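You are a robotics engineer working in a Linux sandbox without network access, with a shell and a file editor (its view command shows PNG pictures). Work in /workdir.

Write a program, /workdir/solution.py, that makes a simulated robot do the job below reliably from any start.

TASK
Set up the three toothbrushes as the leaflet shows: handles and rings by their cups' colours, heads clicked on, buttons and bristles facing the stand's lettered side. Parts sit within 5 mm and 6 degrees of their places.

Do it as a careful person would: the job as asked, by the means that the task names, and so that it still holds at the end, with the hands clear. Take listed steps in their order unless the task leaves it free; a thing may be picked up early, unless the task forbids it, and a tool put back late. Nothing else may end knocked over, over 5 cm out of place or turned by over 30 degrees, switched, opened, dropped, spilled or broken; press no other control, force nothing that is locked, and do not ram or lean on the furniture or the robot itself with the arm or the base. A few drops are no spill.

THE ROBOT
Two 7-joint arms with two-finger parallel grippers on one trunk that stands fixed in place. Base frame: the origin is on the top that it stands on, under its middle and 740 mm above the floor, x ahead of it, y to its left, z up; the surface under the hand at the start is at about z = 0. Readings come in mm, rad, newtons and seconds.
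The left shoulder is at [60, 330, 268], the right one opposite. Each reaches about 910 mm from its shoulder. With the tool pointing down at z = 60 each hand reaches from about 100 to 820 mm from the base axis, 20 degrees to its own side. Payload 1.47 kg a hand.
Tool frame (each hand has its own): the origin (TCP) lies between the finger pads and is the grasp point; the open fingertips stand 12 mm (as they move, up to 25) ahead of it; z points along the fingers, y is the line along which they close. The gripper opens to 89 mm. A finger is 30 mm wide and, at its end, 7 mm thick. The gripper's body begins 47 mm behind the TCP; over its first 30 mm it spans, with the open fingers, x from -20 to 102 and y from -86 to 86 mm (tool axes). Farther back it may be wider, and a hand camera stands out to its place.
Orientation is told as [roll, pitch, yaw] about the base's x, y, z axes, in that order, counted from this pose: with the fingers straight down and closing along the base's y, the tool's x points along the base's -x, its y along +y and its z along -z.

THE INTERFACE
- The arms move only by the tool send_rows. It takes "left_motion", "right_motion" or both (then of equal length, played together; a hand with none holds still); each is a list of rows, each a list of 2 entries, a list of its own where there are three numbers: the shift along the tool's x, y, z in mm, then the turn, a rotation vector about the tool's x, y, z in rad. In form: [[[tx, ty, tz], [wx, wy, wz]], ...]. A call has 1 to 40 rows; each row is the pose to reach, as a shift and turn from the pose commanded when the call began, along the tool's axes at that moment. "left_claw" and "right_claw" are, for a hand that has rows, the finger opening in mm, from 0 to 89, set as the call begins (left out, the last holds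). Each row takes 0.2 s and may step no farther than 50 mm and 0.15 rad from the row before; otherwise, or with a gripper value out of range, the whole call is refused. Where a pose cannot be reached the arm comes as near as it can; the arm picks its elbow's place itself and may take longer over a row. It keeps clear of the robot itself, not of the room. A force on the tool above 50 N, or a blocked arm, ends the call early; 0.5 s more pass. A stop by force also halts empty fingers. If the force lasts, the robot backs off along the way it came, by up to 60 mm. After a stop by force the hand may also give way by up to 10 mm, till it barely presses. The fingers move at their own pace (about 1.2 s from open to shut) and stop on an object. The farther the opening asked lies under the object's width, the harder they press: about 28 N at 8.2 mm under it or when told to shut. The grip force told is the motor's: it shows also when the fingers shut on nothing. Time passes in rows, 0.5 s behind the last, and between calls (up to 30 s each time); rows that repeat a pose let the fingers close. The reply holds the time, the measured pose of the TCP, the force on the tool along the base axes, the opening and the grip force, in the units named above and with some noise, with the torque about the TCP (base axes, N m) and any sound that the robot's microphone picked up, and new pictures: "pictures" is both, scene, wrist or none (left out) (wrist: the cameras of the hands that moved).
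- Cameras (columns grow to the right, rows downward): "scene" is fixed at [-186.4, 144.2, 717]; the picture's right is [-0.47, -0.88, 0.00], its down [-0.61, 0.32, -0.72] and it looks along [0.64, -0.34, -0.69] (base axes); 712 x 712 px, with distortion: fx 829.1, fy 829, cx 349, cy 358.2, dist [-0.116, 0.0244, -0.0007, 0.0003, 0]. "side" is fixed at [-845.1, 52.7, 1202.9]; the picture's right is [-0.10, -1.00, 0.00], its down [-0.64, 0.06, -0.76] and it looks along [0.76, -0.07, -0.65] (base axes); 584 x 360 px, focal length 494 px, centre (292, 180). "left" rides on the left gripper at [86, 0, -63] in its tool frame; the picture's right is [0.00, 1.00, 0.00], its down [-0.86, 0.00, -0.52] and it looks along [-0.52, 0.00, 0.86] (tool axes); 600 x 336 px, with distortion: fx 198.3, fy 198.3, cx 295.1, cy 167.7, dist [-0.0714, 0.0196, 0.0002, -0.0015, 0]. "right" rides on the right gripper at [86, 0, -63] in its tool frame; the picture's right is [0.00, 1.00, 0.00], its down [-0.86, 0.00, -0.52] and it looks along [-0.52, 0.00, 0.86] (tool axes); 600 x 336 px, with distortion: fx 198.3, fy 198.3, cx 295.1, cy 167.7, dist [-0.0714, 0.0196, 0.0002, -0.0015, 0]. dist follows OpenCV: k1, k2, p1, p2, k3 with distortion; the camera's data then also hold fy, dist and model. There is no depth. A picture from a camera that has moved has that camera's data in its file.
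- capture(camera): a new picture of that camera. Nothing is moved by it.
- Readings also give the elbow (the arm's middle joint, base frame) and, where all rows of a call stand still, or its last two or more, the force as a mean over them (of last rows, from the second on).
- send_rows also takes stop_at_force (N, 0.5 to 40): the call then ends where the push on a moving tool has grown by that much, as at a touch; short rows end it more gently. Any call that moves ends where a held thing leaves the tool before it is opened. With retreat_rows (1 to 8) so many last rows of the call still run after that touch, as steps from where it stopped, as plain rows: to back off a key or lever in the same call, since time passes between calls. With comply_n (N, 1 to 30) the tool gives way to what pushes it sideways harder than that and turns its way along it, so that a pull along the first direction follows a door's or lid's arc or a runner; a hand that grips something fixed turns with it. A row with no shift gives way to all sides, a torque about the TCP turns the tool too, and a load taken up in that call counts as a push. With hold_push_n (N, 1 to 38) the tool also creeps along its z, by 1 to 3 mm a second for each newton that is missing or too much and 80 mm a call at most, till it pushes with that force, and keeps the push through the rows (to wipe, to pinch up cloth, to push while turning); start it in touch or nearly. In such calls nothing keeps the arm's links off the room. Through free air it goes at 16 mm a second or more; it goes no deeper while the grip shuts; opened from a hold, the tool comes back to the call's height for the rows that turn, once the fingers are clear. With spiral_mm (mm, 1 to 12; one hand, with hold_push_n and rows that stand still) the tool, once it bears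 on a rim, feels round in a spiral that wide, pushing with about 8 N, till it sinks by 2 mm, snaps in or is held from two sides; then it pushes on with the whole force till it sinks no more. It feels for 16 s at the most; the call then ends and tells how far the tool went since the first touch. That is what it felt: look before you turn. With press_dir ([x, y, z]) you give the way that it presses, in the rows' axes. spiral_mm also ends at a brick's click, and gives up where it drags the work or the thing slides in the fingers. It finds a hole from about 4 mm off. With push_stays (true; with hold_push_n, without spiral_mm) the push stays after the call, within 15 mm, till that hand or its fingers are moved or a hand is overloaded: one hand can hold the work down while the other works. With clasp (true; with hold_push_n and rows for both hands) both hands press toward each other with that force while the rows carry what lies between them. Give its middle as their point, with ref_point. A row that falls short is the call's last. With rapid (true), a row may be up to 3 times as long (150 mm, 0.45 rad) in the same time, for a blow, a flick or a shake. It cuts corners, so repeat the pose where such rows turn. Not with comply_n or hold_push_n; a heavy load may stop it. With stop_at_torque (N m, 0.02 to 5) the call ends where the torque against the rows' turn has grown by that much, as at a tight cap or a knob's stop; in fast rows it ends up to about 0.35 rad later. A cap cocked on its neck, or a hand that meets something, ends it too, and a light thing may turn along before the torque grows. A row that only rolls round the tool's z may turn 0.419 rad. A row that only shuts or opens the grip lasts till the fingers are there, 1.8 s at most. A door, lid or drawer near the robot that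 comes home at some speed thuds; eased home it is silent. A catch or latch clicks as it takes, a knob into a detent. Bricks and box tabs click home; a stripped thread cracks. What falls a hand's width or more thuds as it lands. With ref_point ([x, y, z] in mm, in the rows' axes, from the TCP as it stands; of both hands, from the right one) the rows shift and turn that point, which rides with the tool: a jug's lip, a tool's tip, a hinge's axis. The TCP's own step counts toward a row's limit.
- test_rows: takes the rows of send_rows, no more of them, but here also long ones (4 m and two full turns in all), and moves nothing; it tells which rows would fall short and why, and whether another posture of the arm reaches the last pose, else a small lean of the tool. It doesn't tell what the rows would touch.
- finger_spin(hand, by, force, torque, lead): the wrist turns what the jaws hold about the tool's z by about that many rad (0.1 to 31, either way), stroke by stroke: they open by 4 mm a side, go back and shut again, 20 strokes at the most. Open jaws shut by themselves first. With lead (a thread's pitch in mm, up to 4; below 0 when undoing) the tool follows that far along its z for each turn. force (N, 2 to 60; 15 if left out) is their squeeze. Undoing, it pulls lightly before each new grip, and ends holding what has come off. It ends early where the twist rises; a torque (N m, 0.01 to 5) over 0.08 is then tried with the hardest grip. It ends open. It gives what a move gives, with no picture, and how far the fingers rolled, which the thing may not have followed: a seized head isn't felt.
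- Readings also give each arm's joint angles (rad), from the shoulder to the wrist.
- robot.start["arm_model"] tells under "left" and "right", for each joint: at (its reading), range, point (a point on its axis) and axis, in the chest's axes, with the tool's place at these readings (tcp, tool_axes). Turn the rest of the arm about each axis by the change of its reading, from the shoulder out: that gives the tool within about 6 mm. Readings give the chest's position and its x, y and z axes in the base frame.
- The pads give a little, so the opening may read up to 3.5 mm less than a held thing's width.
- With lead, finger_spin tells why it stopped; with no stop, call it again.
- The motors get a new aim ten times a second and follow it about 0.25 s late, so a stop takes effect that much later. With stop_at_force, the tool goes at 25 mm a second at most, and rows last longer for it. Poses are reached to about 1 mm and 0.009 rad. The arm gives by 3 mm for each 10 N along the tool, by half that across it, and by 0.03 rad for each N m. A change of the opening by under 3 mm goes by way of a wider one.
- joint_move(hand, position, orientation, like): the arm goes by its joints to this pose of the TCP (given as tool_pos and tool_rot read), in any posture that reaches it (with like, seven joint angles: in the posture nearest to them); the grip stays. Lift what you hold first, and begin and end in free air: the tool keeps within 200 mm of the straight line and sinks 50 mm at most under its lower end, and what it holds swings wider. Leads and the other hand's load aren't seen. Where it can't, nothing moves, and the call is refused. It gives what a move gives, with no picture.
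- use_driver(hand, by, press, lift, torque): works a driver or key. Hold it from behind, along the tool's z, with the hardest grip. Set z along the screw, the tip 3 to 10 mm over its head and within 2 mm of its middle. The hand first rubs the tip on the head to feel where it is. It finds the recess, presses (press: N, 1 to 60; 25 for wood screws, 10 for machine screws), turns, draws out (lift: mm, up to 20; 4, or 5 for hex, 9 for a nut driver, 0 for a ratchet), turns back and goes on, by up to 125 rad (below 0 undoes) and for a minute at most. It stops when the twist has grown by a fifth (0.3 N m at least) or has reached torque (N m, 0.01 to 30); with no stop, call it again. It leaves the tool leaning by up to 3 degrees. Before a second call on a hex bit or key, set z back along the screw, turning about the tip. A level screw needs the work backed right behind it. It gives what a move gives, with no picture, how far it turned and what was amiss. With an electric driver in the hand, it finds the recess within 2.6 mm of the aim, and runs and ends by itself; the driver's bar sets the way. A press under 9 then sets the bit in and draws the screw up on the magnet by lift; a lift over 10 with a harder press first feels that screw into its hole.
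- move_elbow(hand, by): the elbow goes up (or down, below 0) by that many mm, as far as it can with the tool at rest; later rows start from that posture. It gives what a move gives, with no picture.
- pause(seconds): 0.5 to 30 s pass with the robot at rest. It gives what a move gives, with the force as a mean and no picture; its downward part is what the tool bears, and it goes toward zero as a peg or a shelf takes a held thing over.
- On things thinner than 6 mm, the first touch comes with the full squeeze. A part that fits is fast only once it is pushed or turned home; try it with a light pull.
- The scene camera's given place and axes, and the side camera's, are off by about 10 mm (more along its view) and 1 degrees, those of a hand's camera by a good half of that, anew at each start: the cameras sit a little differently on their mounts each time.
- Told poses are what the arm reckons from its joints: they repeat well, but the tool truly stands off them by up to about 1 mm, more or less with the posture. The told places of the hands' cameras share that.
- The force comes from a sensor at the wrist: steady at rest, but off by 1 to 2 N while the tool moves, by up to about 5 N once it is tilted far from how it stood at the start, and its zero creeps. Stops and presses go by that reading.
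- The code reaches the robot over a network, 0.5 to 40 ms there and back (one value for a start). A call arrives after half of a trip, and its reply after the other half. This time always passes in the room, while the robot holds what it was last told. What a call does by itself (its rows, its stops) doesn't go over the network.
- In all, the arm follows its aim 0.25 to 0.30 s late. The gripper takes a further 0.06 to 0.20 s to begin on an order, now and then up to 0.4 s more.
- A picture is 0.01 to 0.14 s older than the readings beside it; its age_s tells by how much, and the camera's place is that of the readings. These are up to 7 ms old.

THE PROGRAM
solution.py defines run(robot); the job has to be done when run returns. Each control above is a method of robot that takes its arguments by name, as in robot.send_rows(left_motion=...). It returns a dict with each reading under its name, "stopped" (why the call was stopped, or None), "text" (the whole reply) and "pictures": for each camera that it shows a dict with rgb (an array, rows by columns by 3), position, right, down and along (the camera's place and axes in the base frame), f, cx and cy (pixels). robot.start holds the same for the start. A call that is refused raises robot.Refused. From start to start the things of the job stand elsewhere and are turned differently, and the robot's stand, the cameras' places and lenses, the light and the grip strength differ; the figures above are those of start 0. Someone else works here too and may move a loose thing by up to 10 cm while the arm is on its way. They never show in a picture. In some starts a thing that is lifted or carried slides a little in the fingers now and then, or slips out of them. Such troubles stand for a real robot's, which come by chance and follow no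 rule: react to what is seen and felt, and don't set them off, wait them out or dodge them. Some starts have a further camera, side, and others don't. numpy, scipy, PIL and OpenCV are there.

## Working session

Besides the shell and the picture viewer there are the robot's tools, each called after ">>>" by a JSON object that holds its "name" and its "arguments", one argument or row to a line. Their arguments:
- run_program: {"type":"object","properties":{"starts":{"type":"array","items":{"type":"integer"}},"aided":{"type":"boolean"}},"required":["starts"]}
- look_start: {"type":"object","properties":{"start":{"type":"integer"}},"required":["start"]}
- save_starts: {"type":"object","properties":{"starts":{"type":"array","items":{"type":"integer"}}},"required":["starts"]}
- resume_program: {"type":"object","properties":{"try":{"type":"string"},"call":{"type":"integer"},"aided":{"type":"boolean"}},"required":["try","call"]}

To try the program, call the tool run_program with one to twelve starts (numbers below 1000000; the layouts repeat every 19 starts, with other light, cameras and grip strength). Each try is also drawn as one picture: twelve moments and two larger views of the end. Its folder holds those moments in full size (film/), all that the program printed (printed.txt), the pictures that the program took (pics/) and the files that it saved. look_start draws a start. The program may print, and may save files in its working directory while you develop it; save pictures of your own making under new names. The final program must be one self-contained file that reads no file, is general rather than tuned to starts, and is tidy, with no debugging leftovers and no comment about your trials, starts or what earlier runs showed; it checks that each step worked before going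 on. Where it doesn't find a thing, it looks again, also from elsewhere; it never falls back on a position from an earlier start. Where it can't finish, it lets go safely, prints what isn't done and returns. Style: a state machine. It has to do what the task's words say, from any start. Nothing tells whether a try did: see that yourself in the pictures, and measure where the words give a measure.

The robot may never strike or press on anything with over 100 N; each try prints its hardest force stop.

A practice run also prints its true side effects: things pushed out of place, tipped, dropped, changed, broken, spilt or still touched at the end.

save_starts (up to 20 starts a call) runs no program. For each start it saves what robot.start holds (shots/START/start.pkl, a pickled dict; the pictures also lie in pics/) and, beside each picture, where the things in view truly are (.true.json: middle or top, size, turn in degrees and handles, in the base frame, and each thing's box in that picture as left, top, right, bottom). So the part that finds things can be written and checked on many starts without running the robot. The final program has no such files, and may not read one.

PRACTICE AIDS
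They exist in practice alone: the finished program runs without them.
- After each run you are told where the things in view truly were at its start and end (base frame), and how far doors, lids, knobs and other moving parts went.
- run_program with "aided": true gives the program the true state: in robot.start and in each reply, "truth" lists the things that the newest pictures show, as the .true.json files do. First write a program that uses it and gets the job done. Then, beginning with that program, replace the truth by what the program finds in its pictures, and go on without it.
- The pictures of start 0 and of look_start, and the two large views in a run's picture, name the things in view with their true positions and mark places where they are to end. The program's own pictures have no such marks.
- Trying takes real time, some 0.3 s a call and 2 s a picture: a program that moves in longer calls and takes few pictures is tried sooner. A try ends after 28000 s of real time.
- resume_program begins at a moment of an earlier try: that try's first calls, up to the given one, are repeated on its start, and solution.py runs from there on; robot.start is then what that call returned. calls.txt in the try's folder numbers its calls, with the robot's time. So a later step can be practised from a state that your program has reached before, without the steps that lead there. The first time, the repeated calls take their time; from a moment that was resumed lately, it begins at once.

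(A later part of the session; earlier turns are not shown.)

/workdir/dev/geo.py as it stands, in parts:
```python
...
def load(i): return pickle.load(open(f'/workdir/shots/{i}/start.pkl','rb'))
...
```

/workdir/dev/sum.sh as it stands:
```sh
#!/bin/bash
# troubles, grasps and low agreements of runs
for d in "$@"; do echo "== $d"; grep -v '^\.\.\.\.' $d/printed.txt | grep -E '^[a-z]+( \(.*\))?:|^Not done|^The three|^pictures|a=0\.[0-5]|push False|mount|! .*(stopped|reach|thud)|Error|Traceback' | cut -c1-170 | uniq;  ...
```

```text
    #83 yellow handle IN_CUP+ a=0.78 d=[ 0.1 -0.1  0. ] err [0.8 0.  0.2] yaw -0.5 tilt 0.3/0
    #83 head for the yel ON_SHAFT a=1.00 d=[0.1 0.4 1.3] err [1.2 1.  0.9] yaw -0.0 tilt 0.1/0
    #83 head for the yel ON_SHAFT+ a=0.97 d=[-0.  -0.1  0.5] err [1.2 0.9 1.5] yaw -1.1 tilt 0.2/0
    seated True right askew [-0.5, -1.1] True
[855s/1262] finish head for the yellow handle
The three toothbrushes are set up.
.....................................................................................................................................................................................................................................................................................................................................................................................................................................................................................................................................................................................................................................................................................................................................................................................................................................................................................................................................................................................................................................................................................................................................................................................................................................................................................................................................................................................................................................................................................................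...........................................................................................................................................................
pictures 84 troubles 1 done 9

start 12: the program ran to its end; ended at 636 s after 447 calls; force stops 0; side effects: none; picture: runs/023_start12/film.png
truly, at the start (base frame, mm): charging stand middle [458.0, -207.0, 17.0], turned -67.0 degrees; pink toothbrush handle middle [269.0, 7.0, 88.0], turned -15.0 degrees; pink ring middle [349.0, -271.0, 4.0], turned -145.0 degrees; yellow toothbrush handle middle [318.0, -42.0, 88.0], turned -70.0 degrees; yellow ring middle [187.0, -232.0, 4.0], turned -174.0 degrees; teal toothbrush handle middle [219.0, 57.0, 88.0], turned -35.0 degrees; teal ring middle [321.0, -234.0, 4.0], turned 85.0 degrees; brush head middle [592.0, -319.0, 52.0], turned -65.0 degrees; brush head middle [636.0, -362.0, 52.0], turned -30.0 degrees; brush head middle [678.0, -405.0, 52.0], turned -10.0 degrees; leaflet middle [639.0, -93.0, 133.0], turned -49.0 degrees
truly, at the end (base frame, mm): charging stand middle [458.0, -207.0, 17.0], turned -67.0 degrees; pink toothbrush handle middle [435.0, -134.0, 91.0], turned -71.0 degrees; pink ring middle [434.0, -134.0, 150.0], turned -51.0 degrees; yellow toothbrush handle middle [464.0, -205.0, 91.0], turned -72.0 degrees; yellow ring middle [465.0, -205.0, 150.0], turned -4.0 degrees; teal toothbrush handle middle [494.0, -274.0, 91.0], turned -74.0 degrees; teal ring middle [493.0, -274.0, 150.0], turned -64.0 degrees; brush head middle [463.0, -205.0, 194.0], turned -67.0 degrees; brush head middle [492.0, -274.0, 194.0], turned -69.0 degrees; brush head middle [433.0, -134.0, 194.0], turned -68.0 degrees
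kew [-7.0, -1.7] True
[602s/990] inspect head for the pink handle
    #53 pink handle IN_CUP+ a=0.81 d=[0.1 0.2 0. ] err [-2.   2.1  0.2] yaw 3.0 tilt 0.4/0
    #53 head for the pin ON_SHAFT a=0.97 d=[ 0.7 -0.8  1.2] err [-1.4  0.6  0.8] yaw 0.4 tilt 0.0/0
    #53 head for the pin ON_SHAFT+ a=0.88 d=[ 0.1 -0.1  0.4] err [-1.2  0.6  1.3] yaw -1.1 tilt 0.2/0
    seated True right askew [-0.4, -1.5] True
[617s/1006] inspect head for the yellow handle
    #54 yellow handle IN_CUP+ a=0.76 d=[-0. -0.  0.] err [-0.5  1.3  0.1] yaw 0.3 tilt 0.4/0
    #54 head for the yel ON_SHAFT a=0.89 d=[0.2 0.4 0.5] err [-0.3  0.8  0.2] yaw -0.4 tilt 0.0/0
    #54 head for the yel ON_SHAFT+ a=0.82 d=[0.  0.  0.3] err [-0.2  1.   0.5] yaw -0.9 tilt 0.2/0
    seated True right askew [-4.4, -0.5] True
[631s/1019] finish head for the yellow handle
The three toothbrushes are set up.
...........................................................................................................................................................................................................................................................................................................................................................................................................................................................................................................................................................................................................................................................................................................................................................................................................................................................................................................................................................................................................................................................................................................................................................................................................................................................................................................................................................................................................................................................................................................................................................................................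.....................................................................
pictures 55 troubles 0 done 9

start 13: the program ran to its end; ended at 639 s after 452 calls; force stops 0; side effects: none; picture: runs/023_start13/film.png
truly, at the start (base frame, mm): charging stand middle [390.0, -155.0, 17.0], turned -25.0 degrees; pink toothbrush handle middle [233.0, 42.0, 88.0], turned -15.0 degrees; pink ring middle [490.0, -294.0, 4.0], turned 122.0 degrees; yellow toothbrush handle middle [283.0, -7.0, 88.0], turned -70.0 degrees; yellow ring middle [172.0, -335.0, 4.0], turned -73.0 degrees; teal toothbrush handle middle [184.0, 92.0, 88.0], turned -35.0 degrees; teal ring middle [317.0, -265.0, 4.0], turned 120.0 degrees; brush head middle [557.0, -284.0, 52.0], turned -65.0 degrees; brush head middle [600.0, -327.0, 52.0], turned -30.0 degrees; brush head middle [643.0, -369.0, 52.0], turned -10.0 degrees; leaflet middle [564.0, 20.0, 133.0], turned -46.0 degrees
truly, at the end (base frame, mm): charging stand middle [390.0, -155.0, 17.0], turned -25.0 degrees; pink toothbrush handle middle [324.0, -117.0, 91.0], turned -29.0 degrees; pink ring middle [324.0, -117.0, 150.0], turned 34.0 degrees; yellow toothbrush handle middle [393.0, -149.0, 91.0], turned -28.0 degrees; yellow ring middle [393.0, -149.0, 150.0], turned 164.0 degrees; teal toothbrush handle middle [463.0, -181.0, 91.0], turned -30.0 degrees; teal ring middle [462.0, -181.0, 150.0], turned 2.0 degrees; brush head middle [393.0, -151.0, 194.0], turned -25.0 degrees; brush head middle [462.0, -183.0, 194.0], turned -25.0 degrees; brush head middle [324.0, -119.0, 194.0], turned -25.0 degrees; leaflet middle [564.0, 20.0, 133.0], turned -46.0 degrees
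ue right askew [-4.0, 0.2] True
[629s/993] inspect head for the pink handle
    #58 pink handle IN_CUP+ a=0.74 d=[0. 0. 0.] err [-0.8  1.1  0.2] yaw 0.5 tilt 0.2/0
    #58 head for the pin ON_SHAFT a=0.94 d=[0.4 0.4 1.3] err [-1.   2.4  0.9] yaw 0.3 tilt 0.1/1
    #58 head for the pin ON_SHAFT+ a=0.97 d=[-0.  -0.2  0.3] err [-1.   2.1  1.2] yaw 0.2 tilt 0.2/1
    seated True right askew [-3.8, -0.1] True
[632s/997] inspect head for the yellow handle
    #59 yellow handle IN_CUP+ a=0.74 d=[-0.  0.  0.] err [-0.7  1.4  0.2] yaw 2.1 tilt 0.3/0
    #59 head for the yel ON_SHAFT a=0.92 d=[0.7 0.1 1.1] err [-0.9  2.5  0.8] yaw 0.4 tilt 0.1/0
    #59 head for the yel ON_SHAFT+ a=0.86 d=[0.1 0.  0.4] err [-0.9  2.7  1.1] yaw 0.1 tilt 0.3/0
    seated True right askew [-1.3, -0.4] True
[636s/1001] finish head for the yellow handle
The three toothbrushes are set up.
...........................................................................................................................................................................................................................................................................................................................................................................................................................................................................................................................................................................................................................................................................................................................................................................................................................................................................................................................................................................................................................................................................................................................................................................................................................................................................................................................................................................................................................................................................................................................................................................................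.....................................................................
pictures 60 troubles 1 done 9

start 14: the program ran to its end; ended at 608 s after 445 calls; force stops 0; side effects: none; picture: runs/023_start14/film.png
truly, at the start (base frame, mm): charging stand middle [430.0, 109.0, 17.0], turned -80.0 degrees; pink toothbrush handle middle [445.0, 365.0, 88.0], turned -60.0 degrees; pink ring middle [142.0, 63.0, 4.0], turned 93.0 degrees; yellow toothbrush handle middle [445.0, 295.0, 88.0], turned -115.0 degrees; yellow ring middle [374.0, 267.0, 4.0], turned -167.0 degrees; teal toothbrush handle middle [445.0, 435.0, 88.0], turned -80.0 degrees; teal ring middle [209.0, 232.0, 4.0], turned 104.0 degrees; brush head middle [443.0, -94.0, 52.0], turned -110.0 degrees; brush head middle [443.0, -155.0, 52.0], turned -75.0 degrees; brush head middle [444.0, -216.0, 52.0], turned -55.0 degrees; leaflet middle [631.0, 109.0, 133.0], turned -88.0 degrees
truly, at the end (base frame, mm): charging stand middle [430.0, 109.0, 17.0], turned -80.0 degrees; pink toothbrush handle middle [424.0, 185.0, 91.0], turned -82.0 degrees; pink ring middle [423.0, 185.0, 150.0], turned 0.0 degrees; yellow toothbrush handle middle [436.0, 109.0, 91.0], turned -83.0 degrees; yellow ring middle [436.0, 109.0, 150.0], turned 140.0 degrees; teal toothbrush handle middle [450.0, 34.0, 91.0], turned -85.0 degrees; teal ring middle [450.0, 35.0, 150.0], turned -14.0 degrees; brush head middle [434.0, 109.0, 194.0], turned -80.0 degrees; brush head middle [422.0, 184.0, 194.0], turned -81.0 degrees; brush head middle [448.0, 34.0, 194.0], turned -80.0 degrees
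t askew [-3.3, 1.5] True
[589s/952] inspect head for the pink handle
    #48 pink handle IN_CUP+ a=0.82 d=[ 0.1 -0.   0. ] err [-0.8  0.6  0.2] yaw 3.1 tilt 0.1/0
    #48 head for the pin ON_SHAFT a=0.67 d=[ 0.4 -0.8  0.6] err [0.3 0.7 0.2] yaw 0.4 tilt 0.0/0
    #48 head for the pin ON_SHAFT+ a=0.74 d=[ 0.1 -0.1  0.3] err [0.4 0.6 0.5] yaw 0.1 tilt 0.1/0
    seated True left askew [1.8, -0.2] True
[592s/956] inspect head for the yellow handle
    #49 yellow handle IN_CUP+ a=0.82 d=[-0.   0.1  0. ] err [0.  0.6 0.1] yaw 2.2 tilt 0.4/0
    #49 head for the yel ON_SHAFT a=0.81 d=[ 0.4 -0.4  0.9] err [ 0.6 -0.4  0.5] yaw -0.5 tilt 0.0/0
    #49 head for the yel ON_SHAFT+ a=0.92 d=[-0.  -0.1  0.5] err [ 0.6 -0.4  1. ] yaw -0.7 tilt 0.2/0
    seated True left askew [-0.3, -0.2] True
[595s/960] finish head for the yellow handle
The three toothbrushes are set up.
...........................................................................................................................................................................................................................................................................................................................................................................................................................................................................................................................................................................................................................................................................................................................................................................................................................................................................................................................................................................................................................................................................................................................................................................................................................................................................................................................................................................................................................................................................................................................................................................................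.....................................................................
pictures 50 troubles 0 done 9

start 15: the program ran to its end; ended at 627 s after 423 calls; force stops 0; side effects: none; picture: runs/023_start15/film.png
truly, at the start (base frame, mm): charging stand middle [420.0, 209.0, 17.0], turned -93.0 degrees; pink toothbrush handle middle [445.0, 465.0, 88.0], turned -60.0 degrees; pink ring middle [264.0, 140.0, 4.0], turned -44.0 degrees; yellow toothbrush handle middle [445.0, 395.0, 88.0], turned -115.0 degrees; yellow ring middle [340.0, 361.0, 4.0], turned 16.0 degrees; teal toothbrush handle middle [445.0, 535.0, 88.0], turned -80.0 degrees; teal ring middle [282.0, 380.0, 4.0], turned 17.0 degrees; brush head middle [443.0, 6.0, 52.0], turned -110.0 degrees; brush head middle [443.0, -55.0, 52.0], turned -75.0 degrees; brush head middle [444.0, -116.0, 52.0], turned -55.0 degrees; leaflet middle [616.0, 97.0, 133.0], turned -98.0 degrees
truly, at the end (base frame, mm): charging stand middle [420.0, 209.0, 17.0], turned -93.0 degrees; pink toothbrush handle middle [431.0, 284.0, 91.0], turned -98.0 degrees; pink ring middle [431.0, 284.0, 150.0], turned 128.0 degrees; yellow toothbrush handle middle [426.0, 209.0, 91.0], turned -95.0 degrees; yellow ring middle [426.0, 209.0, 150.0], turned 171.0 degrees; teal toothbrush handle middle [423.0, 132.0, 91.0], turned -99.0 degrees; teal ring middle [423.0, 132.0, 150.0], turned -169.0 degrees; brush head middle [425.0, 209.0, 194.0], turned -93.0 degrees; brush head middle [421.0, 132.0, 194.0], turned -94.0 degrees; brush head middle [430.0, 284.0, 194.0], turned -93.0 degrees
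.5, -2.6] True
[607s/969] inspect head for the pink handle
    #49 pink handle IN_CUP+ a=0.76 d=[-0.   0.1  0. ] err [-1.1  0.1  0.2] yaw 2.6 tilt 0.0/0
    #49 head for the pin ON_SHAFT a=0.97 d=[ 0.5 -0.1  0.8] err [-0.8 -0.3  0.5] yaw -0.5 tilt 0.1/0
    #49 head for the pin ON_SHAFT+ a=0.91 d=[0.  0.  0.1] err [-0.8 -0.1  0.7] yaw -2.0 tilt 0.0/0
    seated True left askew [-1.8, -1.4] True
[611s/973] inspect head for the yellow handle
    #50 yellow handle IN_CUP+ a=0.72 d=[-0.1 -0.   0. ] err [-0.6 -0.9  0.1] yaw -1.7 tilt 0.6/0
    #50 head for the yel ON_SHAFT a=0.92 d=[ 0.1 -0.1  0.1] err [-0.5 -0.1 -0.3] yaw -0.4 tilt 0.0/0
    #50 head for the yel ON_SHAFT+ a=0.87 d=[-0.   0.   0.3] err [-0.4 -0.  -0. ] yaw -1.6 tilt 0.2/0
    seated True left askew [-3.4, -1.2] True
[613s/978] finish head for the yellow handle
The three toothbrushes are set up.
...........................................................................................................................................................................................................................................................................................................................................................................................................................................................................................................................................................................................................................................................................................................................................................................................................................................................................................................................................................................................................................................................................................................................................................................................................................................................................................................................................................................................................................................................................................................................................................................................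.....................................................................
pictures 51 troubles 0 done 9

start 16: the program ran to its end; ended at 666 s after 442 calls; force stops 0; side effects: none; picture: runs/023_start16/film.png
truly, at the start (base frame, mm): charging stand middle [408.0, 214.0, 17.0], turned -70.0 degrees; pink toothbrush handle middle [445.0, 465.0, 88.0], turned -60.0 degrees; pink ring middle [128.0, 142.0, 4.0], turned 76.0 degrees; yellow toothbrush handle middle [445.0, 395.0, 88.0], turned -115.0 degrees; yellow ring middle [235.0, 296.0, 4.0], turned -92.0 degrees; teal toothbrush handle middle [445.0, 535.0, 88.0], turned -80.0 degrees; teal ring middle [225.0, 198.0, 4.0], turned -17.0 degrees; brush head middle [443.0, 6.0, 52.0], turned -110.0 degrees; brush head middle [443.0, -55.0, 52.0], turned -75.0 degrees; brush head middle [444.0, -116.0, 52.0], turned -55.0 degrees; leaflet middle [623.0, 58.0, 133.0], turned -86.0 degrees
truly, at the end (base frame, mm): charging stand middle [408.0, 214.0, 17.0], turned -70.0 degrees; pink toothbrush handle middle [387.0, 287.0, 91.0], turned -72.0 degrees; pink ring middle [387.0, 286.0, 150.0], turned 35.0 degrees; yellow toothbrush handle middle [413.0, 216.0, 91.0], turned -71.0 degrees; yellow ring middle [413.0, 216.0, 150.0], turned 141.0 degrees; teal toothbrush handle middle [441.0, 144.0, 91.0], turned -75.0 degrees; teal ring middle [440.0, 144.0, 150.0], turned -155.0 degrees; brush head middle [412.0, 216.0, 194.0], turned -70.0 degrees; brush head middle [386.0, 286.0, 194.0], turned -71.0 degrees; brush head middle [439.0, 144.0, 194.0], turned -70.0 degrees
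kew [-3.4, -0.6] True
[646s/1000] inspect head for the pink handle
    #53 pink handle IN_CUP+ a=0.73 d=[-0.  -0.1  0. ] err [ 0.1 -0.3  0.2] yaw 1.9 tilt 0.3/0
    #53 head for the pin ON_SHAFT a=1.00 d=[ 0.5 -0.6  0.9] err [0.4 0.4 0.6] yaw 1.0 tilt 0.1/0
    #53 head for the pin ON_SHAFT+ a=0.97 d=[-0.2 -0.2  0.6] err [0.1 0.3 1.2] yaw -1.0 tilt 0.0/0
    seated True left askew [-0.1, -2.1] True
[650s/1004] inspect head for the yellow handle
    #54 yellow handle IN_CUP+ a=0.76 d=[-0.1  0.2  0. ] err [ 0.1  0.2 -0. ] yaw -0.4 tilt 0.8/0
    #54 head for the yel ON_SHAFT a=0.75 d=[-0.   1.2  0.8] err [-0.2 -0.   0.2] yaw 0.2 tilt 0.2/0
    #54 head for the yel ON_SHAFT+ a=0.82 d=[0.  0.  0.3] err [-0.1  0.1  0.6] yaw 1.2 tilt 0.3/0
    seated True left askew [-1.5, 1.1] True
[653s/1008] finish head for the yellow handle
The three toothbrushes are set up.
...........................................................................................................................................................................................................................................................................................................................................................................................................................................................................................................................................................................................................................................................................................................................................................................................................................................................................................................................................................................................................................................................................................................................................................................................................................................................................................................................................................................................................................................................................................................................................................................................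.....................................................................
pictures 55 troubles 0 done 9

start 17: the program ran to its end; ended at 615 s after 432 calls; force stops 0; side effects: none; picture: runs/023_start17/film.png
truly, at the start (base frame, mm): charging stand middle [247.0, -135.0, 17.0], turned 160.0 degrees; pink toothbrush handle middle [163.0, 113.0, 88.0], turned -15.0 degrees; pink ring middle [334.0, -297.0, 4.0], turned 153.0 degrees; yellow toothbrush handle middle [212.0, 64.0, 88.0], turned -70.0 degrees; yellow ring middle [209.0, -327.0, 4.0], turned 34.0 degrees; teal toothbrush handle middle [113.0, 163.0, 88.0], turned -35.0 degrees; teal ring middle [267.0, -332.0, 4.0], turned -46.0 degrees; brush head middle [486.0, -213.0, 52.0], turned -65.0 degrees; brush head middle [530.0, -256.0, 52.0], turned -30.0 degrees; brush head middle [572.0, -299.0, 52.0], turned -10.0 degrees; leaflet middle [615.0, -56.0, 133.0], turned -48.0 degrees
truly, at the end (base frame, mm): charging stand middle [247.0, -135.0, 17.0], turned 160.0 degrees; pink toothbrush handle middle [316.0, -167.0, 91.0], turned 158.0 degrees; pink ring middle [316.0, -167.0, 150.0], turned 135.0 degrees; yellow toothbrush handle middle [244.0, -141.0, 91.0], turned 159.0 degrees; yellow ring middle [244.0, -140.0, 150.0], turned 117.0 degrees; teal toothbrush handle middle [173.0, -113.0, 91.0], turned 157.0 degrees; teal ring middle [173.0, -113.0, 150.0], turned 18.0 degrees; brush head middle [245.0, -139.0, 194.0], turned 159.0 degrees; brush head middle [317.0, -166.0, 194.0], turned 159.0 degrees; brush head middle [174.0, -112.0, 194.0], turned 160.0 degrees
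[-0.1, -0.5] True
[603s/994] inspect head for the pink handle
    #52 pink handle IN_CUP+ a=0.77 d=[-0.  -0.1  0. ] err [-0.6 -0.5  0.2] yaw 0.1 tilt 0.3/0
    #52 head for the pin ON_SHAFT a=0.89 d=[-0.1 -0.4  1.3] err [-0.9 -0.5  0.9] yaw 1.0 tilt 0.1/0
    #52 head for the pin ON_SHAFT+ a=0.94 d=[0.  0.1 0.5] err [-0.8 -0.4  1.4] yaw -0.1 tilt 0.1/0
    seated True right askew [-1.9, -1.1] True
[606s/998] inspect head for the yellow handle
    #53 yellow handle IN_CUP+ a=0.77 d=[-0.1 -0.   0. ] err [-0.9 -0.2  0.2] yaw -0.5 tilt 0.4/0
    #53 head for the yel ON_SHAFT a=0.89 d=[ 0.  -0.3  1.1] err [-1.  -1.1  0.7] yaw 1.0 tilt 0.1/0
    #53 head for the yel ON_SHAFT+ a=0.92 d=[0.1 0.1 0.6] err [-1.  -1.1  1.3] yaw 0.4 tilt 0.2/0
    seated True right askew [-1.5, -0.6] True
[609s/1003] finish head for the yellow handle
The three toothbrushes are set up.
...........................................................................................................................................................................................................................................................................................................................................................................................................................................................................................................................................................................................................................................................................................................................................................................................................................................................................................................................................................................................................................................................................................................................................................................................................................................................................................................................................................................................................................................................................................................................................................................................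.....................................................................
pictures 54 troubles 1 done 9
```

```bash
cd /workdir && cat > dev/yaws.py <<'E'
import sys,pickle,numpy as np
w=lambda a:(a+180)%360-180
for d in sys.argv[1:]:
    L=pickle.load(open(d+'/log.pkl','rb')); out={}
    sy=None
    for k,l in enumerate(L):
        T={t['name']:t for t in (l['truth'] or [])}
        if 'charging stand' in T: sy=T['charging stand']['yaw']
        if not l['part'] or l['state'] not in('place','inspect','align'): continue
        c=[c for c in('yellow','pink','teal') if c in l['part']][0]
        h=T.get(c+' toothbrush handle')
        kind='H' if l['part'].startswith('head') else 'r' if 'ring' in l['part'] else 'h'
        if h and sy is not None: out.setdefault(c,[]).append(f"{kind}{l['state'][0]}{w(h['yaw']-sy):.0f}")
    print(d[5:],' | '.join(c[0]+' '+' '.join(v) for c,v in out.items()))
E
python3 dev/yaws.py runs/023_start{6,8,9,10,11,12,13,14,15,16,17} runs/022_start{6,7} runs/01[6-9]_start*
```

```text
023_start6 y hp0 hi0 rp0 ri0 Hp0 Hi-1 Hi-1 | p hp-1 hi-1 rp-1 ri-1 Hp-1 Hi-5 Hi-5 | t hp-2 hi-1 hp-1 hi-2 hp-1 hi-1 hp-2 hi-2 hp-2 hi-2 hp-1 hi-2 rp-2 ri-2 Hp-2 Hi-5 Hi-5 Ha-5 Hi-5
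023_start8 y hp-4 hi-1 rp-1 ri-1 | p hp-6 hi-4 hp-1 hi0 rp0 ri0 | t hp2 hi2
023_start9 y hp-2 hi-1 rp-1 ri-1 Hp-1 Hi-3 Hi-3 | p hp-3 hi-3 rp-3 ri-3 Hp-3 Hi-6 Hi-6 | t hp-3 hi-3 rp-3 ri-3 Hp-3 Hi-6 Hi-6
023_start10 y hp-2 hi-1 rp-1 ri-1 Hp-1 Hi-4 Hi-4 | p hp-1 hi-1 rp-1 ri-1 Hp-1 Hi-3 Hi-3 | t hp-2 hi-1 rp-1 ri-1 Hp-1 Hi-2 Hi-2
023_start11 y hp2 hi1 rp1 ri1 Hp1 Hi0 Hi0 | p hp3 hi1 rp1 ri1 Hp1 Hi-2 Hi-2 | t hp-2 hi-3 hp-8 hi-7 hp-3 hi-3 hp-2 hi-4 hp-3 hi-4 hp-3 hi-4 hp-3 hi-4 hp-2 hi-3 rp-3 ri-3 Hp-3 Hi-5 Hi-5
023_start12 y hp-2 hi-1 rp-1 ri-1 Hp-1 Hp-1 Hi-5 Hi-5 | p hp-1 hi-1 rp-1 ri-1 Hp-1 Hi-4 Ha-4 Hi-4 Hi-4 | t hp-3 hi-3 rp-3 ri-3 Hp-3 Hi-6 Hi-6 Ha-6 Hi-7
023_start13 y hp0 hi0 rp0 ri0 Hp0 Hi-3 Hi-3 | p hp-2 hi-2 rp-2 ri-2 Hp-2 Hi-4 Hi-4 | t hp-6 hi-5 hp-1 hi-5 hp-2 hi-3 rp-3 ri-3 Hp-3 Hi-5 Hi-5
023_start14 y hp0 hi0 rp0 ri0 Hp0 Hi-3 Hi-3 | p hp-1 hi-1 rp-1 ri-1 Hp-1 Hi-2 Hi-2 | t hp-3 hi-3 rp-3 ri-3 Hp-3 Hi-5 Hi-5
023_start15 y hp-2 hi-1 rp-1 ri-1 Hp-1 Hp-1 Hi-2 Hi-2 | p hp0 hi-1 rp-1 ri-1 Hp-1 Hi-5 Hi-5 | t hp-3 hi-3 rp-3 ri-3 Hp-3 Hi-6 Hi-6
023_start16 y hp1 hi1 rp1 ri1 Hp1 Hp1 Hi-1 Hi-1 | p hp-1 hi-2 rp-2 ri-2 Hp-2 Hi-2 Hi-2 | t hp-3 hi-3 rp-3 ri-3 Hp-3 Hi-5 Hi-5
023_start17 y hp-1 hi0 rp0 ri0 Hp0 Hi-1 Hi-1 | p hp1 hi1 rp1 ri1 Hp1 Hi-2 Hi-2 | t hp-2 hi-1 rp-1 ri-1 Hp-1 Hi-3 Hi-3
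022_start6 y hp33 hp-1 hi0 rp0 ri0 | p hp-1 hi0 | t hp3 hi4
022_start7 y hp0 hi1 rp1 ri1 Hp1 Hp-2 Hp-4 Hi-4 Hi-4 | p hp1 hi0 rp0 ri0 Hp0 Hi0 Hi0 | t hp-1 hi-1 rp-1 ri-1 Hp-1 Hi-1 Hi-1
016_start0 y hp1 hi1 rp1 ri1 Hp1 Hi1 | p hp-1 hi-1 rp-1 ri-1 Hp-1 Hi-1 | t hp-3 hi-1 rp-1 ri-1 Hp-1 Hi-1
017_start1 y hp3 hi1 rp1 ri1 | p hp-1 hi-1 rp-1 ri-1 | t hp-3 hi-3 rp-3 ri-3
017_start2 y hp3 hi1 rp1 ri1 | p hp-2 hi-1 | t hp-1 hi1
017_start4 
017_start5 y hp-5 hp-2 hp1 hp2 hp2 hp24 hp24 hp25 hp25 hp25 hp26 hp26 hp26 hp25 hp25 hp26 hp25 hp25 hp25 hp25 hp25 hp26 hp25 hp25 hp26 hp26 hp26 hp25 hp26 hp26
018_start1 y hp-1 hi-1 rp-1 ri-1 Hp-1 Hi-1 Hi-1 | p hp1 hi0 rp0 ri0 Hp0 Hi0 Hi0 | t hp-4 hi-3 hp1 hi2 rp2 ri2 Hp2 Hi2 Hi2
018_start2 y hp-4 hi-1 rp-1 ri-1 | p hp-1 hp-1 hi0 rp0 ri0 | t hp-1 hi2 rp2 ri2
018_start4 
018_start5 y hp-3 hi-1 | p hp-2 hi-1 | t hp17 hp16 hp17 hp16
019_start2 y hp2 hi1 rp1 ri1 Hp1 Hi1 Hi1 | p hp-1 hi0 rp0 ri0 Hp0 Hi0 Hi0 | t hp3 hi4 rp4 ri4 Hp4 Hi3 Hi3
019_start3 y hp-2 hi-1 rp-1 rp-1 ri-1 Hp-1 Hp-1 hi-1 Hp-1 Hi-1 Hi-1 | p hp-1 hi-1 rp-1 ri-1 Hp-1 Hi-1 Hi-1 | t hp-2 hi-3 hp-2 hi-3 hp-1 hi-2 rp-2 ri-2 Hp-2 Hi-2 Hi-2
019_start4 y hp-11 hp-3 hi-1 rp-1 ri-1 Hp-1 Hi-1 Hi-1 | p hp0 hi0 rp0 ri0 Hp0 Hi0 Hi0 | t hp3 hi3 rp3 rp3 rp3 rp3 rp3 rp3 ri3 Hp3 Hi3 Hi3
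019_start5 y hp-2 hi0 rp0 ri0 Hp0 Hi0 | p hp-3 hi-1 rp-1 ri-1 Hp-1 Hp-1 hi-1 Hp-1 Hp-1 hi-1 Hp-1 Hp-1 hi-1 Hi-1 | t hp-4 hi-4 rp-4 ri-4
```

```bash
cd /workdir && bash dev/sum.sh runs/023_start* | grep -v -E 'mount|^pictures' | cut -c1-150
```

```text
== runs/023_start10
    #33 teal ring GRIPPED a=0.48 d=[-0.3 -0.1 -0.3] err [-0.8  2.  -0.7] tilt 0.1/0
    #41 pink handle IN_CUP+ a=0.51 d=[-0.1  0.  -0. ] err [-1.4  0.7  0. ] yaw 0.9 tilt 0.2/0
The three toothbrushes are set up.
== runs/023_start11
pick (yellow ring): the fingers didn't close on it
    #48 yellow ring STANDING a=0.00 d=[0. 0. 0.] err [ 45.7 -79.7   0.2] tilt 0.1/0
    #49 yellow ring STANDING a=0.00 d=[0. 0. 0.] err [ 45.7 -79.7   0.2] tilt 0.1/0
    #50 yellow ring STANDING a=0.00 d=[0. 0. 0.] err [ 45.7 -79.7   0.2] tilt 0.1/0
    #51 yellow ring LYING x1 a=0.00 at [513.1 -68.5  11.5] err [318.1  45.5   7.5] tilt 90.0/0
    #52 yellow ring LYING x1 a=0.00 at [513.1 -68.5  11.5] err [318.1  45.5   7.5] tilt 90.0/0
    #53 yellow ring LYING x1 a=0.00 at [513.1 -68.5  11.5] err [318.1  45.5   7.5] tilt 90.0/0
    #67 teal ring GRIPPED a=0.38 d=[0.3 0.3 0.1] err [0.1 1.3 0.3] tilt 0.1/0
    #71 head for the yel GRIPPED+ a=0.59 d=[-0.  -0.4  0.1] err [1.1 1.2 0.1] yaw -0.3 tilt 0.4/1
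The three toothbrushes are set up.
== runs/023_start12
The three toothbrushes are set up.
== runs/023_start13
    #33 yellow ring GRIPPED a=0.52 d=[-1.   1.   0.4] err [-2.1  1.7  0. ] tilt 0.7/0
pick (pink ring): the fingers didn't close on it
    #36 pink ring STANDING a=0.00 d=[0. 0. 0.] err [52.5 11.9  0.1] tilt 0.1/0
    #37 pink ring STANDING a=0.00 d=[0. 0. 0.] err [52.5 11.9  0.1] tilt 0.1/0
    #38 pink ring STANDING a=0.00 d=[0. 0. 0.] err [52.5 11.9  0.1] tilt 0.1/0
    #43 teal ring GRIPPED a=0.58 d=[-0.3 -0.8 -0.7] err [-0.2  0.8 -0.8] tilt 0.2/0
The three toothbrushes are set up.
== runs/023_start14
    #30 pink ring GRIPPED a=0.59 d=[-0.9 -0.1 -0.8] err [-0.1 -0.1 -1.3] tilt 0.0/0
    #33 teal ring GRIPPED a=0.52 d=[-0.   0.4 -0.4] err [ 1.9  0.4 -0.8] tilt 0.6/0
    #37 head for the yel GRIPPED+ a=0.53 d=[-0.2  0.4  0.3] err [0.2 0.1 1. ] yaw -0.3 tilt 0.2/0
The three toothbrushes are set up.
== runs/023_start15
    #33 teal ring GRIPPED a=0.43 d=[-0.   0.3 -0.3] err [ 1.2 -0.1 -0.8] tilt 0.4/0
    #37 head for the yel GRIPPED+ a=0.52 d=[-0.1  1.   0.5] err [1.5 0.9 0.9] yaw -0.3 tilt 0.2/0
The three toothbrushes are set up.
== runs/023_start16
    #31 yellow ring GRIPPED a=0.48 d=[ 0.7 -0.4  0.8] err [2.9 0.1 0.8] tilt 0.3/0
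    #34 pink ring GRIPPED a=0.42 d=[-1.3 -1.2 -1.6] err [0.7 1.5 1.2] tilt 0.4/3
    #37 teal ring GRIPPED a=0.36 d=[-0.7  0.6 -0.5] err [ 0.6  1.2 -0.7] tilt 0.2/0
    #41 head for the yel GRIPPED+ a=0.59 d=[ 1.  -0.5  0.1] err [ 1.3 -0.5  0.3] yaw 0.5 tilt 0.9/0
    #46 pink handle IN_CUP+ a=0.56 d=[-0.1  0.  -0. ] err [-0.6 -1.   0.2] yaw 3.5 tilt 0.6/0
The three toothbrushes are set up.
== runs/023_start17
    #27 yellow ring GRIPPED a=0.57 d=[-0.3 -0.1  0.3] err [-0.8 -1.4  0.1] tilt 0.3/0
pick (pink ring): the fingers didn't close on it
    #30 pink ring STANDING a=0.00 d=[0. 0. 0.] err [-55.5  -5.9   0.1] tilt 0.1/0
    #31 pink ring STANDING a=0.00 d=[0. 0. 0.] err [-55.5  -5.9   0.1] tilt 0.1/0
    #32 pink ring STANDING a=0.00 d=[0. 0. 0.] err [-55.5  -5.9   0.1] tilt 0.1/0
The three toothbrushes are set up.
== runs/023_start5
place (yellow handle): there is no way to its place
Not done: yellow handle, pink handle, teal handle, yellow ring, pink ring, teal ring, head for the yellow handle, head for the pink handle, head for t
== runs/023_start6
    #18 pink handle STANDING a=0.10 d=[-2.4  0.6  0. ] err [-6.5  8.8 -0. ] yaw -30.0 tilt 0.2/0
    #19 pink handle STANDING a=0.13 d=[-1.  -2.4 -0. ] err [-5.   5.8 -0. ] yaw -30.0 tilt 0.3/0
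    #44 yellow ring GRIPPED a=0.46 d=[0.5 0.2 0.6] err [1.4 0.  0.8] tilt 0.7/0
The three toothbrushes are set up.
== runs/023_start8
    #36 teal ring STANDING a=0.57 d=[-0.6 -5.5 -0. ] err [-1.9 -4.5 -0. ] tilt 0.1/0
    #37 teal ring STANDING a=0.57 d=[ 0.8 -5.7 -0. ] err [-0.5 -4.7 -0. ] tilt 0.1/0
    #38 teal ring LYING x1 a=0.00 at [333.9 282.1  11.5] err [182.9 100.1   7.5] tilt 90.0/0
    #39 teal ring LYING x1 a=0.00 at [333.9 282.1  11.5] err [182.9 100.1   7.5] tilt 90.0/0
    #40 teal ring LYING x1 a=0.00 at [333.9 282.1  11.5] err [182.9 100.1   7.5] tilt 90.0/0
    #41 teal ring LYING x1 a=0.00 at [175.1  75.8  11.5] err [  24.1 -106.2    7.5] tilt 90.0/0
    #42 teal ring LYING x1 a=0.00 at [175.1  75.8  11.5] err [  24.1 -106.2    7.5] tilt 90.0/0
    #43 teal ring LYING x1 a=0.57 at [170.3  79.7  11.5] err [  19.3 -102.3    7.5] tilt 90.6/0
    #50 teal ring LYING x1 a=0.13 at [330.  141.4  11.5] err [179.  -40.6   7.5] tilt 90.0/0
    #51 teal ring LYING x1 a=0.57 at [332.4 143.3   5.1] err [181.4 -38.7   1.1] tilt 106.5/0
    #52 teal ring LYING x1 a=0.13 at [327.8 132.1  11.6] err [176.8 -49.9   7.6] tilt 90.0/0
    #53 teal ring LYING x1 a=0.00 at [167.1 110.7  11.5] err [ 16.1 -71.3   7.5] tilt 90.0/0
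    #54 teal ring LYING x1 a=0.00 at [167.1 110.7  11.5] err [ 16.1 -71.3   7.5] tilt 90.0/0
    #55 teal ring LYING x1 a=0.00 at [167.1 110.7  11.5] err [ 16.1 -71.3   7.5] tilt 90.0/0
    #56 teal ring LYING x1 a=0.00 at [476.8 266.3  11.5] err [325.8  84.3   7.5] tilt 90.0/0
    #57 teal ring LYING x1 a=0.00 at [476.8 266.3  11.5] err [325.8  84.3   7.5] tilt 90.0/0
    #58 teal ring LYING x1 a=0.00 at [476.8 266.3  11.5] err [325.8  84.3   7.5] tilt 90.0/0
    #62 teal ring LYING x1 a=0.00 at [191.2 137.   11.5] err [ 40.2 -45.    7.5] tilt 90.0/0
    #63 teal ring LYING x1 a=0.00 at [191.2 137.   11.5] err [ 40.2 -45.    7.5] tilt 90.0/0
    #64 teal ring LYING x1 a=0.00 at [191.2 137.   11.5] err [ 40.2 -45.    7.5] tilt 90.0/0
    #68 teal ring LYING x1 a=0.00 at [290.8 317.9  11.5] err [139.8 135.9   7.5] tilt 90.0/0
    #69 teal ring LYING x1 a=0.00 at [290.8 317.9  11.5] err [139.8 135.9   7.5] tilt 90.0/0
locate (teal ring): no hand can look at it
    #77 teal ring LYING x1 a=0.00 at [295.3 355.4  11.5] err [144.3 173.4   7.5] tilt 90.0/0
locate (teal ring): the right hand fell short of its aim
recover (teal ring): the right hand fell short of its aim
    #78 teal ring LYING x1 a=0.00 at [295.3 355.4  11.5] err [144.3 173.4   7.5] tilt 90.0/0
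locate (teal ring): the right hand fell short of its aim
recover (teal ring): the right hand fell short of its aim
    #79 teal ring LYING x1 a=0.00 at [295.3 355.4  11.5] err [144.3 173.4   7.5] tilt 90.0/0
locate (teal ring): the right hand fell short of its aim
recover (teal ring): the right hand fell short of its aim
    #80 teal ring LYING x1 a=0.00 at [295.3 355.4  11.5] err [144.3 173.4   7.5] tilt 90.0/0
locate (teal ring): the right hand fell short of its aim
recover (teal ring): the right hand fell short of its aim
    #81 teal ring LYING x1 a=0.00 at [295.3 355.4  11.5] err [144.3 173.4   7.5] tilt 90.0/0
locate (teal ring): the right hand fell short of its aim
recover (teal ring): the right hand fell short of its aim
pick (head for the yellow handle): no hand can get at it
Not done: teal ring, head for the yellow handle, head for the pink handle, head for the teal handle.
== runs/023_start9
    #37 head for the yel GRIPPED+ a=0.57 d=[-0.4 -0.3  0.4] err [0.2 0.1 0.6] yaw -0.4 tilt 0.6/1
The three toothbrushes are set up.
```

```bash
cd /workdir && cat > dev/yawerr.py <<'E'
import sys,re,numpy as np,collections
for d in sys.argv[1:]:
    D=collections.defaultdict(list); st=''
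    for l in open(d+'/printed.txt'):
        m=re.match(r'\[\S+\] (\w+) (\S+)( \S+)?',l)
        if m: st=m.group(1)[0]+('H' if m.group(2)=='head' else 'r' if m.group(3)==' ring' else 'h')
        m=re.match(r'\s+#(\d+) (\w+) handle (\w+)\+ a=(\S+).* yaw (\S+)',l)
        if m and float(m.group(4))>.5: D[m.group(2)].append(f"{m.group(3)[0]}{float(m.group(5)):+.1f}")
    print(d[5:]); 
    for c,v in D.items(): print('   ',c[0],' '.join(v))
E
python3 dev/yawerr.py runs/023_start{6,9,11,12,13,15,17}; cat dev/p2_view.py
```

```text
023_start6
    y S+6.4 S+0.3 G-0.4 I+1.5 I+0.8 I-0.7 I+0.2 I+2.0 I+2.0
    p S+2.4 S+0.9 G+1.3 I+0.5 I+0.7 I-0.0 I+1.1 I+4.4 I+3.2
    t S+2.2 S+2.4 G+1.8 I-2.0 S+1.8 G+1.8 I-0.5 S+1.8 G+2.0 I-1.4 S+2.3 G+2.4 I-0.7 S+2.0 G+2.6 I-1.1 S+2.2 G+2.1 I+0.3 I+0.4 I+0.3 I+0.2 I+2.1 I+0.7 I-0.5
023_start9
    y S+3.6 S+1.1 G+0.4 I+1.0 I+0.8 I+0.1 I+0.6 I+0.5 I+0.7
    p S+0.7 S+2.8 G+1.7 I+3.0 I+1.7 I+2.2 I+3.0 I+4.5 I+4.1
    t S-0.4 S+2.6 G+2.6 I+0.9 I+1.6 I+0.6 I+0.6 I+2.2 I+1.6
023_start11
    y S+5.4 S-2.6 G-1.6 I+0.2 I+0.2 I+0.2 I+0.6 I+0.6 I-0.5
    p S+0.5 S-1.4 G-1.3 I+0.9 I+1.3 I+0.4 I+1.5 I+4.8 I+3.4
    t S-0.2 S+1.7 G+2.4 I-0.4 S+1.7 G+7.3 I+0.9 S+2.0 G+3.9 I-1.0 S+1.6 G+3.0 I+0.7 S+2.8 G+4.0 I+0.3 S+3.2 G+3.3 I+0.8 S+3.0 G+3.4 I+0.3 S+2.2 G+2.7 I-0.2 I+1.7 I+0.7 I+0.3 I+1.6 I+1.3
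023_start12
    y S+5.4 S+2.4 G+1.1 I+0.4 I+0.8 I+2.0 I+0.6 I+2.2 I+0.3
    p S+1.0 S+1.6 G+1.4 I+0.4 I-0.9 I-1.3 I+0.2 I+2.3 I+3.6 I+3.0
    t S+0.9 S+2.7 G+2.8 I+1.7 I+3.4 I+2.8 I+2.1 I+2.3 I+0.6 I-0.3
023_start13
    y S+4.4 S+0.5 G+0.1 I+1.1 I+0.2 I+0.3 I+0.2 I+2.6 I+2.1
    p S+1.1 S+2.6 G+1.6 I+1.4 I+1.1 I+1.4 I+1.2 I+2.2 I+0.5
    t S-0.5 S+2.9 G+5.2 I+2.1 S+2.4 G+2.4 I+0.9 S+1.9 G+2.9 I+1.6 I+1.9 I+0.6 I+0.9 I+2.0 I+1.6
023_start15
    y S+2.1 S+1.4 G+0.7 I+0.4 I+0.9 I+0.2 I+0.8 I+0.6 I-1.7
    p S-1.2 S-0.7 G-0.0 I+1.8 I+0.8 I+2.2 I+2.5 I+4.5 I+2.6
    t S-0.2 S+2.1 G+2.4 I+1.7 I+1.0 I+1.3 I+1.7 I+2.4 I+1.2
023_start17
    y S+4.1 S+1.3 G-0.3 I+0.4 I-0.1 I+0.2 I-0.8 I-0.1 I-0.5
    p S+0.9 S+1.5 G-0.6 I-1.1 I-0.8 I-0.3 I-0.4 I+1.0 I+0.1
    t S+2.0 S+4.1 G+1.8 I+1.3 I+0.5 I+1.0 I+1.2 I+3.2 I+3.1


# ----------------------------------------------------------------------------
# Pictures and model fitting
# ----------------------------------------------------------------------------

NEAR_EDGES = (6, 4, 2.5, 2)     # how far (pixels) an edge is sought in each round of a fit
BENCH_RGB = np.array([84.0, 100.0, 118.0])
# Mixes of red, green and blue in which each paint stands out from its surroundings.
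CHANNELS = {"pink": (1, -2, 1), "yellow": (0, 1, -1), "teal": (-1, 1, 0), "blue": (-1, 0, 1)}
# Ranges of hue (degrees), saturation and value of each paint.
PAINTS = {"pink": ((305, 0.19, 45), (360, 1, 999)), "yellow": ((39, 0.36, 45), (75, 1, 999)),
          "teal": ((160, 0.38, 45), (194, 1, 999)), "blue": ((196, 0.47, 45), (235, 1, 999)),
          "wood": ((12, 0.38, 45), (38, 1, 999)), "bench": ((192, 0.17, 45), (235, 0.5, 190)),
          "white": ((0, 0, 105), (360, 0.17, 999)), "grey": ((0, 0, 60), (360, 0.24, 999))}


class View:
    """A picture of a hand camera, with the tool's pose and opening at that moment."""

    def __init__(self, picture, arm):
        self.arm, self.tool, self.gap = arm, arm.pose, arm.gap
        axes = np.column_stack([picture[k] for k in ("right", "down", "along")])
        self.told = Pose(picture["position"], Rotation.from_matrix(axes).as_matrix())
        self.focal = np.array([picture["f"], picture.get("fy", picture["f"])], float)
        self.centre = np.array([picture["cx"], picture["cy"]], float)
        self.dist = np.array(picture.get("dist", np.zeros(5)), float)
        rgb = cv2.GaussianBlur(picture["rgb"].astype(np.float32), (0, 0), 0.6)
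        red, green, blue = rgb.transpose(2, 0, 1)
        bench = (blue > 1.15 * red) & (blue > green + 2) & (green > red) & (green > 45)
        if bench.mean() > 0.05:
            arm.balance = BENCH_RGB / np.median(rgb[bench], axis=0)
        self.rgb = rgb * arm.balance.astype(np.float32)
        self.hsv = cv2.cvtColor(self.rgb, cv2.COLOR_RGB2HSV)

    @property
    def camera(self):
        return self.told @ self.arm.mount

    def project(self, points):
        """Pixels of the points; those behind or far beside the camera fall outside the picture."""
        q = self.camera.local(points)
        x, y = np.moveaxis(np.clip(q[..., :2] / np.maximum(q[..., 2:], 1e-3), -3, 3), -1, 0)
        k1, k2, p1, p2, k3 = self.dist
        r2 = x * x + y * y
        gain = 1 + r2 * (k1 + r2 * (k2 + r2 * k3))
        uv = np.stack([x * gain + 2 * p1 * x * y + p2 * (r2 + 2 * x * x),
                       y * gain + 2 * p2 * x * y + p1 * (r2 + 2 * y * y)], -1)
        return np.where(q[..., 2:] > 1, uv * self.focal + self.centre, -1e3)

    def rays(self, pixels):
        matrix = np.array([[self.focal[0], 0, self.centre[0]], [0, self.focal[1], self.centre[1]], [0, 0, 1]])
        xy = cv2.undistortPoints(pixels[:, None].astype(float), matrix, self.dist)[:, 0] if len(pixels) else pixels
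        return unit(np.column_stack([xy, np.ones(len(xy))]) @ self.camera.R.T)

    def channel(self, name):
        if name == "white":
            return 2 * self.rgb.min(2) - self.rgb.max(2)
        return 400 * (self.rgb @ np.array(CHANNELS[name], np.float32)) / (self.rgb.sum(2) + 60)

    def paint(self, name):
        """1 where the picture has this paint, else 0."""
        return cv2.inRange(self.hsv, *PAINTS[name]).astype(np.float32) / 255

    def open_area(self):
        """1 where the hand's own fingers don't hide the scene."""
        area = np.ones(self.rgb.shape[:2], np.float32)
        for low, high in finger_boxes(self.gap):
            corners = self.project(self.tool(lattice(*zip(low, high))))
            cv2.fillConvexPoly(area, cv2.convexHull(np.round(corners).astype(np.int32)), 0)
        return area if self.arm.calibrated else cv2.erode(area, np.ones((31, 31)))

    def share(self, paint, points):
        """The share of each row of points that shows this paint; nan where many are hidden."""
        pixels = self.project(points)
        shown = sample(self.open_area(), pixels)
        share = np.sum(sample(self.paint(paint), pixels) * shown, -1) / np.maximum(shown.sum(-1), 1e-3)
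        return np.where(shown.mean(-1) > 0.7, share, np.nan)

    def painted(self, paint, z, most, allowed):
        """Up to so many allowed places on the level z that show this paint."""
        rays, eye = self.rays(np.argwhere(self.paint(paint) * self.open_area())[:, ::-1]), self.camera.p
        rays = rays[rays[:, 2] < -0.3]
        places = eye + rays * (z - eye[2]) / rays[:, 2:]
        places = places[::len(places) // 20000 + 1]
        places = places[allowed(places)]
        return places[::len(places) // most + 1]


def sample(image, pixels):
    """The image's values at the pixels; 0 outside."""
    flat = pixels.reshape(-1, 2).astype(np.float32)
    rows = np.pad(flat, ((0, 256 - len(flat) % 256), (0, 0))).reshape(-1, 256, 2)
    return cv2.remap(image, rows, None, cv2.INTER_LINEAR).ravel()[:len(flat)].reshape(pixels.shape[:-1])


class Edge:
    """A model's edge: points along it, and beside each a point on the side where the channel is high."""

    def __init__(self, channel, points, beside, valid=True):
        self.channel, self.points, self.beside = channel, points, beside
        self.valid = np.broadcast_to(valid, len(points))


def around(pose, radius, z, angles):
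    return pose(level(angles) * np.asarray(radius, float)[..., None] + np.asarray(z, float)[..., None] * UP)


def arc(channel, pose, radius, z, middle, half, count, hole=False, rise=0.0):
    """Part of a circle about the pose's z, painted inside (outside for a hole) and toward rise."""
    angles = middle + np.linspace(-half, half, count)
    return Edge(channel, around(pose, radius, z, angles),
                around(pose, radius + (0.5 if hole else -0.5), z + rise, angles))


def line(channel, pose, a, b, toward, count, valid=True):
    """A straight edge from a to b in the pose's frame, painted toward that side."""
    points = np.linspace(a, b, count)
    return Edge(channel, pose(points), pose(points + 0.5 * np.array(toward)), valid)


def flanks(channel, pose, profile, heights, eye):
    """The two sides of a turned body's outline; profile lists (z, radius)."""
    z, r = np.transpose(profile)
    radius = np.interp(heights, z, r)
    slope = np.interp(heights + 0.5, z, r) - np.interp(heights - 0.5, z, r)
    eye = pose.local(eye)
    cosine = (radius + slope * (eye[2] - heights)) / max(norm(eye[:2]), 1.0)
    offset = np.arccos(np.clip(cosine, -0.99, 0.99))
    return [Edge(channel, around(pose, radius, heights, a), around(pose, radius - 0.5, heights, a),
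                 np.abs(cosine) < 0.8) for a in (bearing(eye) + offset, bearing(eye) - offset)]


def end_arc(channel, pose, radius, z, outward, eye, count=12, half=1.25):
    """The arc that closes a turned body's outline at its upper (outward 1) or lower (-1) end."""
    eye = pose.local(eye)
    face_seen = (eye[2] - z) * outward > 0
    return arc(channel, pose, radius, z, bearing(eye) + np.pi * face_seen, half, count, rise=-0.5 * outward)


def find_edges(view, edges, reach):
    """For each edge point: the picture's edge near it, its normal, and a weight (0 for none, nan if hidden)."""
    steps = np.arange(-reach - 1, reach + 1.01, 0.5)
    middles = steps[2:-2]
    area, channels, found = view.open_area(), {}, []
    for edge in edges:
        if edge.channel not in channels:
            channels[edge.channel] = view.channel(edge.channel)
        pixels = view.project(edge.points)
        normal = unit(np.gradient(pixels, axis=0))[:, ::-1] * (1, -1)
        normal *= np.sign(np.sum(normal * (pixels - view.project(edge.beside)), 1))[:, None]
        values = sample(channels[edge.channel], pixels[:, None] + normal[:, None] * steps[:, None])
        fall = (values[:, :-4] + values[:, 1:-3] - values[:, 3:-1] - values[:, 4:]) / 3
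        best = np.argmax(fall * (1 - 0.4 * (middles / reach) ** 2), 1)
        inner = np.clip(best, 1, len(middles) - 2)
        before, peak, after = (fall[np.arange(len(best)), inner + k] for k in (-1, 0, 1))
        shift = middles[inner] + 0.25 * np.clip((after - before) / np.maximum(2 * peak - before - after, 1e-3), -2, 2)
        weight = np.where((best == inner) & (peak > 4), np.minimum(peak / 15, 1), 0)
        shown = edge.valid & (sample(area, pixels + normal) > 0.9) & (sample(area, pixels) > 0.9)
        found.append((pixels + normal * shift[:, None], normal, np.where(shown, weight, np.nan)))
    return [np.concatenate(column) for column in zip(*found)]


def agreement(view, edges):
    """The share of the unhidden edge points that lie on an edge of the picture."""
    target, _, weight = find_edges(view, edges, 2.5)
    near = norm(target - view.project(np.concatenate([edge.points for edge in edges]))) < 1.6
    shown = np.isfinite(weight)
    return np.sum(near & (np.nan_to_num(weight) > 0)) / max(shown.sum(), 0.25 * len(shown))


def fit(outline, views, spread, reaches=NEAR_EDGES):
    """The parameters x, near 0 within spread, that lay outline(x, view) on the views' edges."""
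    spread = np.array(spread, float)
    x = np.zeros(len(spread))
    for reach in reaches:
        found = [find_edges(view, outline(x, view), reach) for view in views]
        target, normal, weight = (np.concatenate(column) for column in zip(*found))

        def misses(at):
            pixels = [view.project(np.concatenate([e.points for e in outline(at, view)])) for view in views]
            return np.sum((np.concatenate(pixels) - target) * normal, 1)

        miss = misses(x)
        slopes = np.column_stack([(misses(x + step) - miss) * 100 for step in np.diag(spread / 100)])
        for scale in (reach / 2, reach / 4, reach / 5):
            trust = np.nan_to_num(weight) / (1 + (miss / scale) ** 2)
            step = np.linalg.solve(slopes.T * trust @ slopes + np.eye(len(x)), -slopes.T * trust @ miss - x / spread)
            x, miss = x + step * spread, miss + slopes @ step
    return x


def best_apart(scores, places, least, apart, most):
    """Indices of the best scores over least whose places lie apart from each other."""
    scores, chosen = np.nan_to_num(scores, nan=-1.0), []
    while len(chosen) < most and len(scores) and scores.max() > least:
        chosen.append(np.argmax(scores))
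        scores = np.where(norm(places - places[chosen[-1]]) < apart, -1.0, scores)
    return chosen
```

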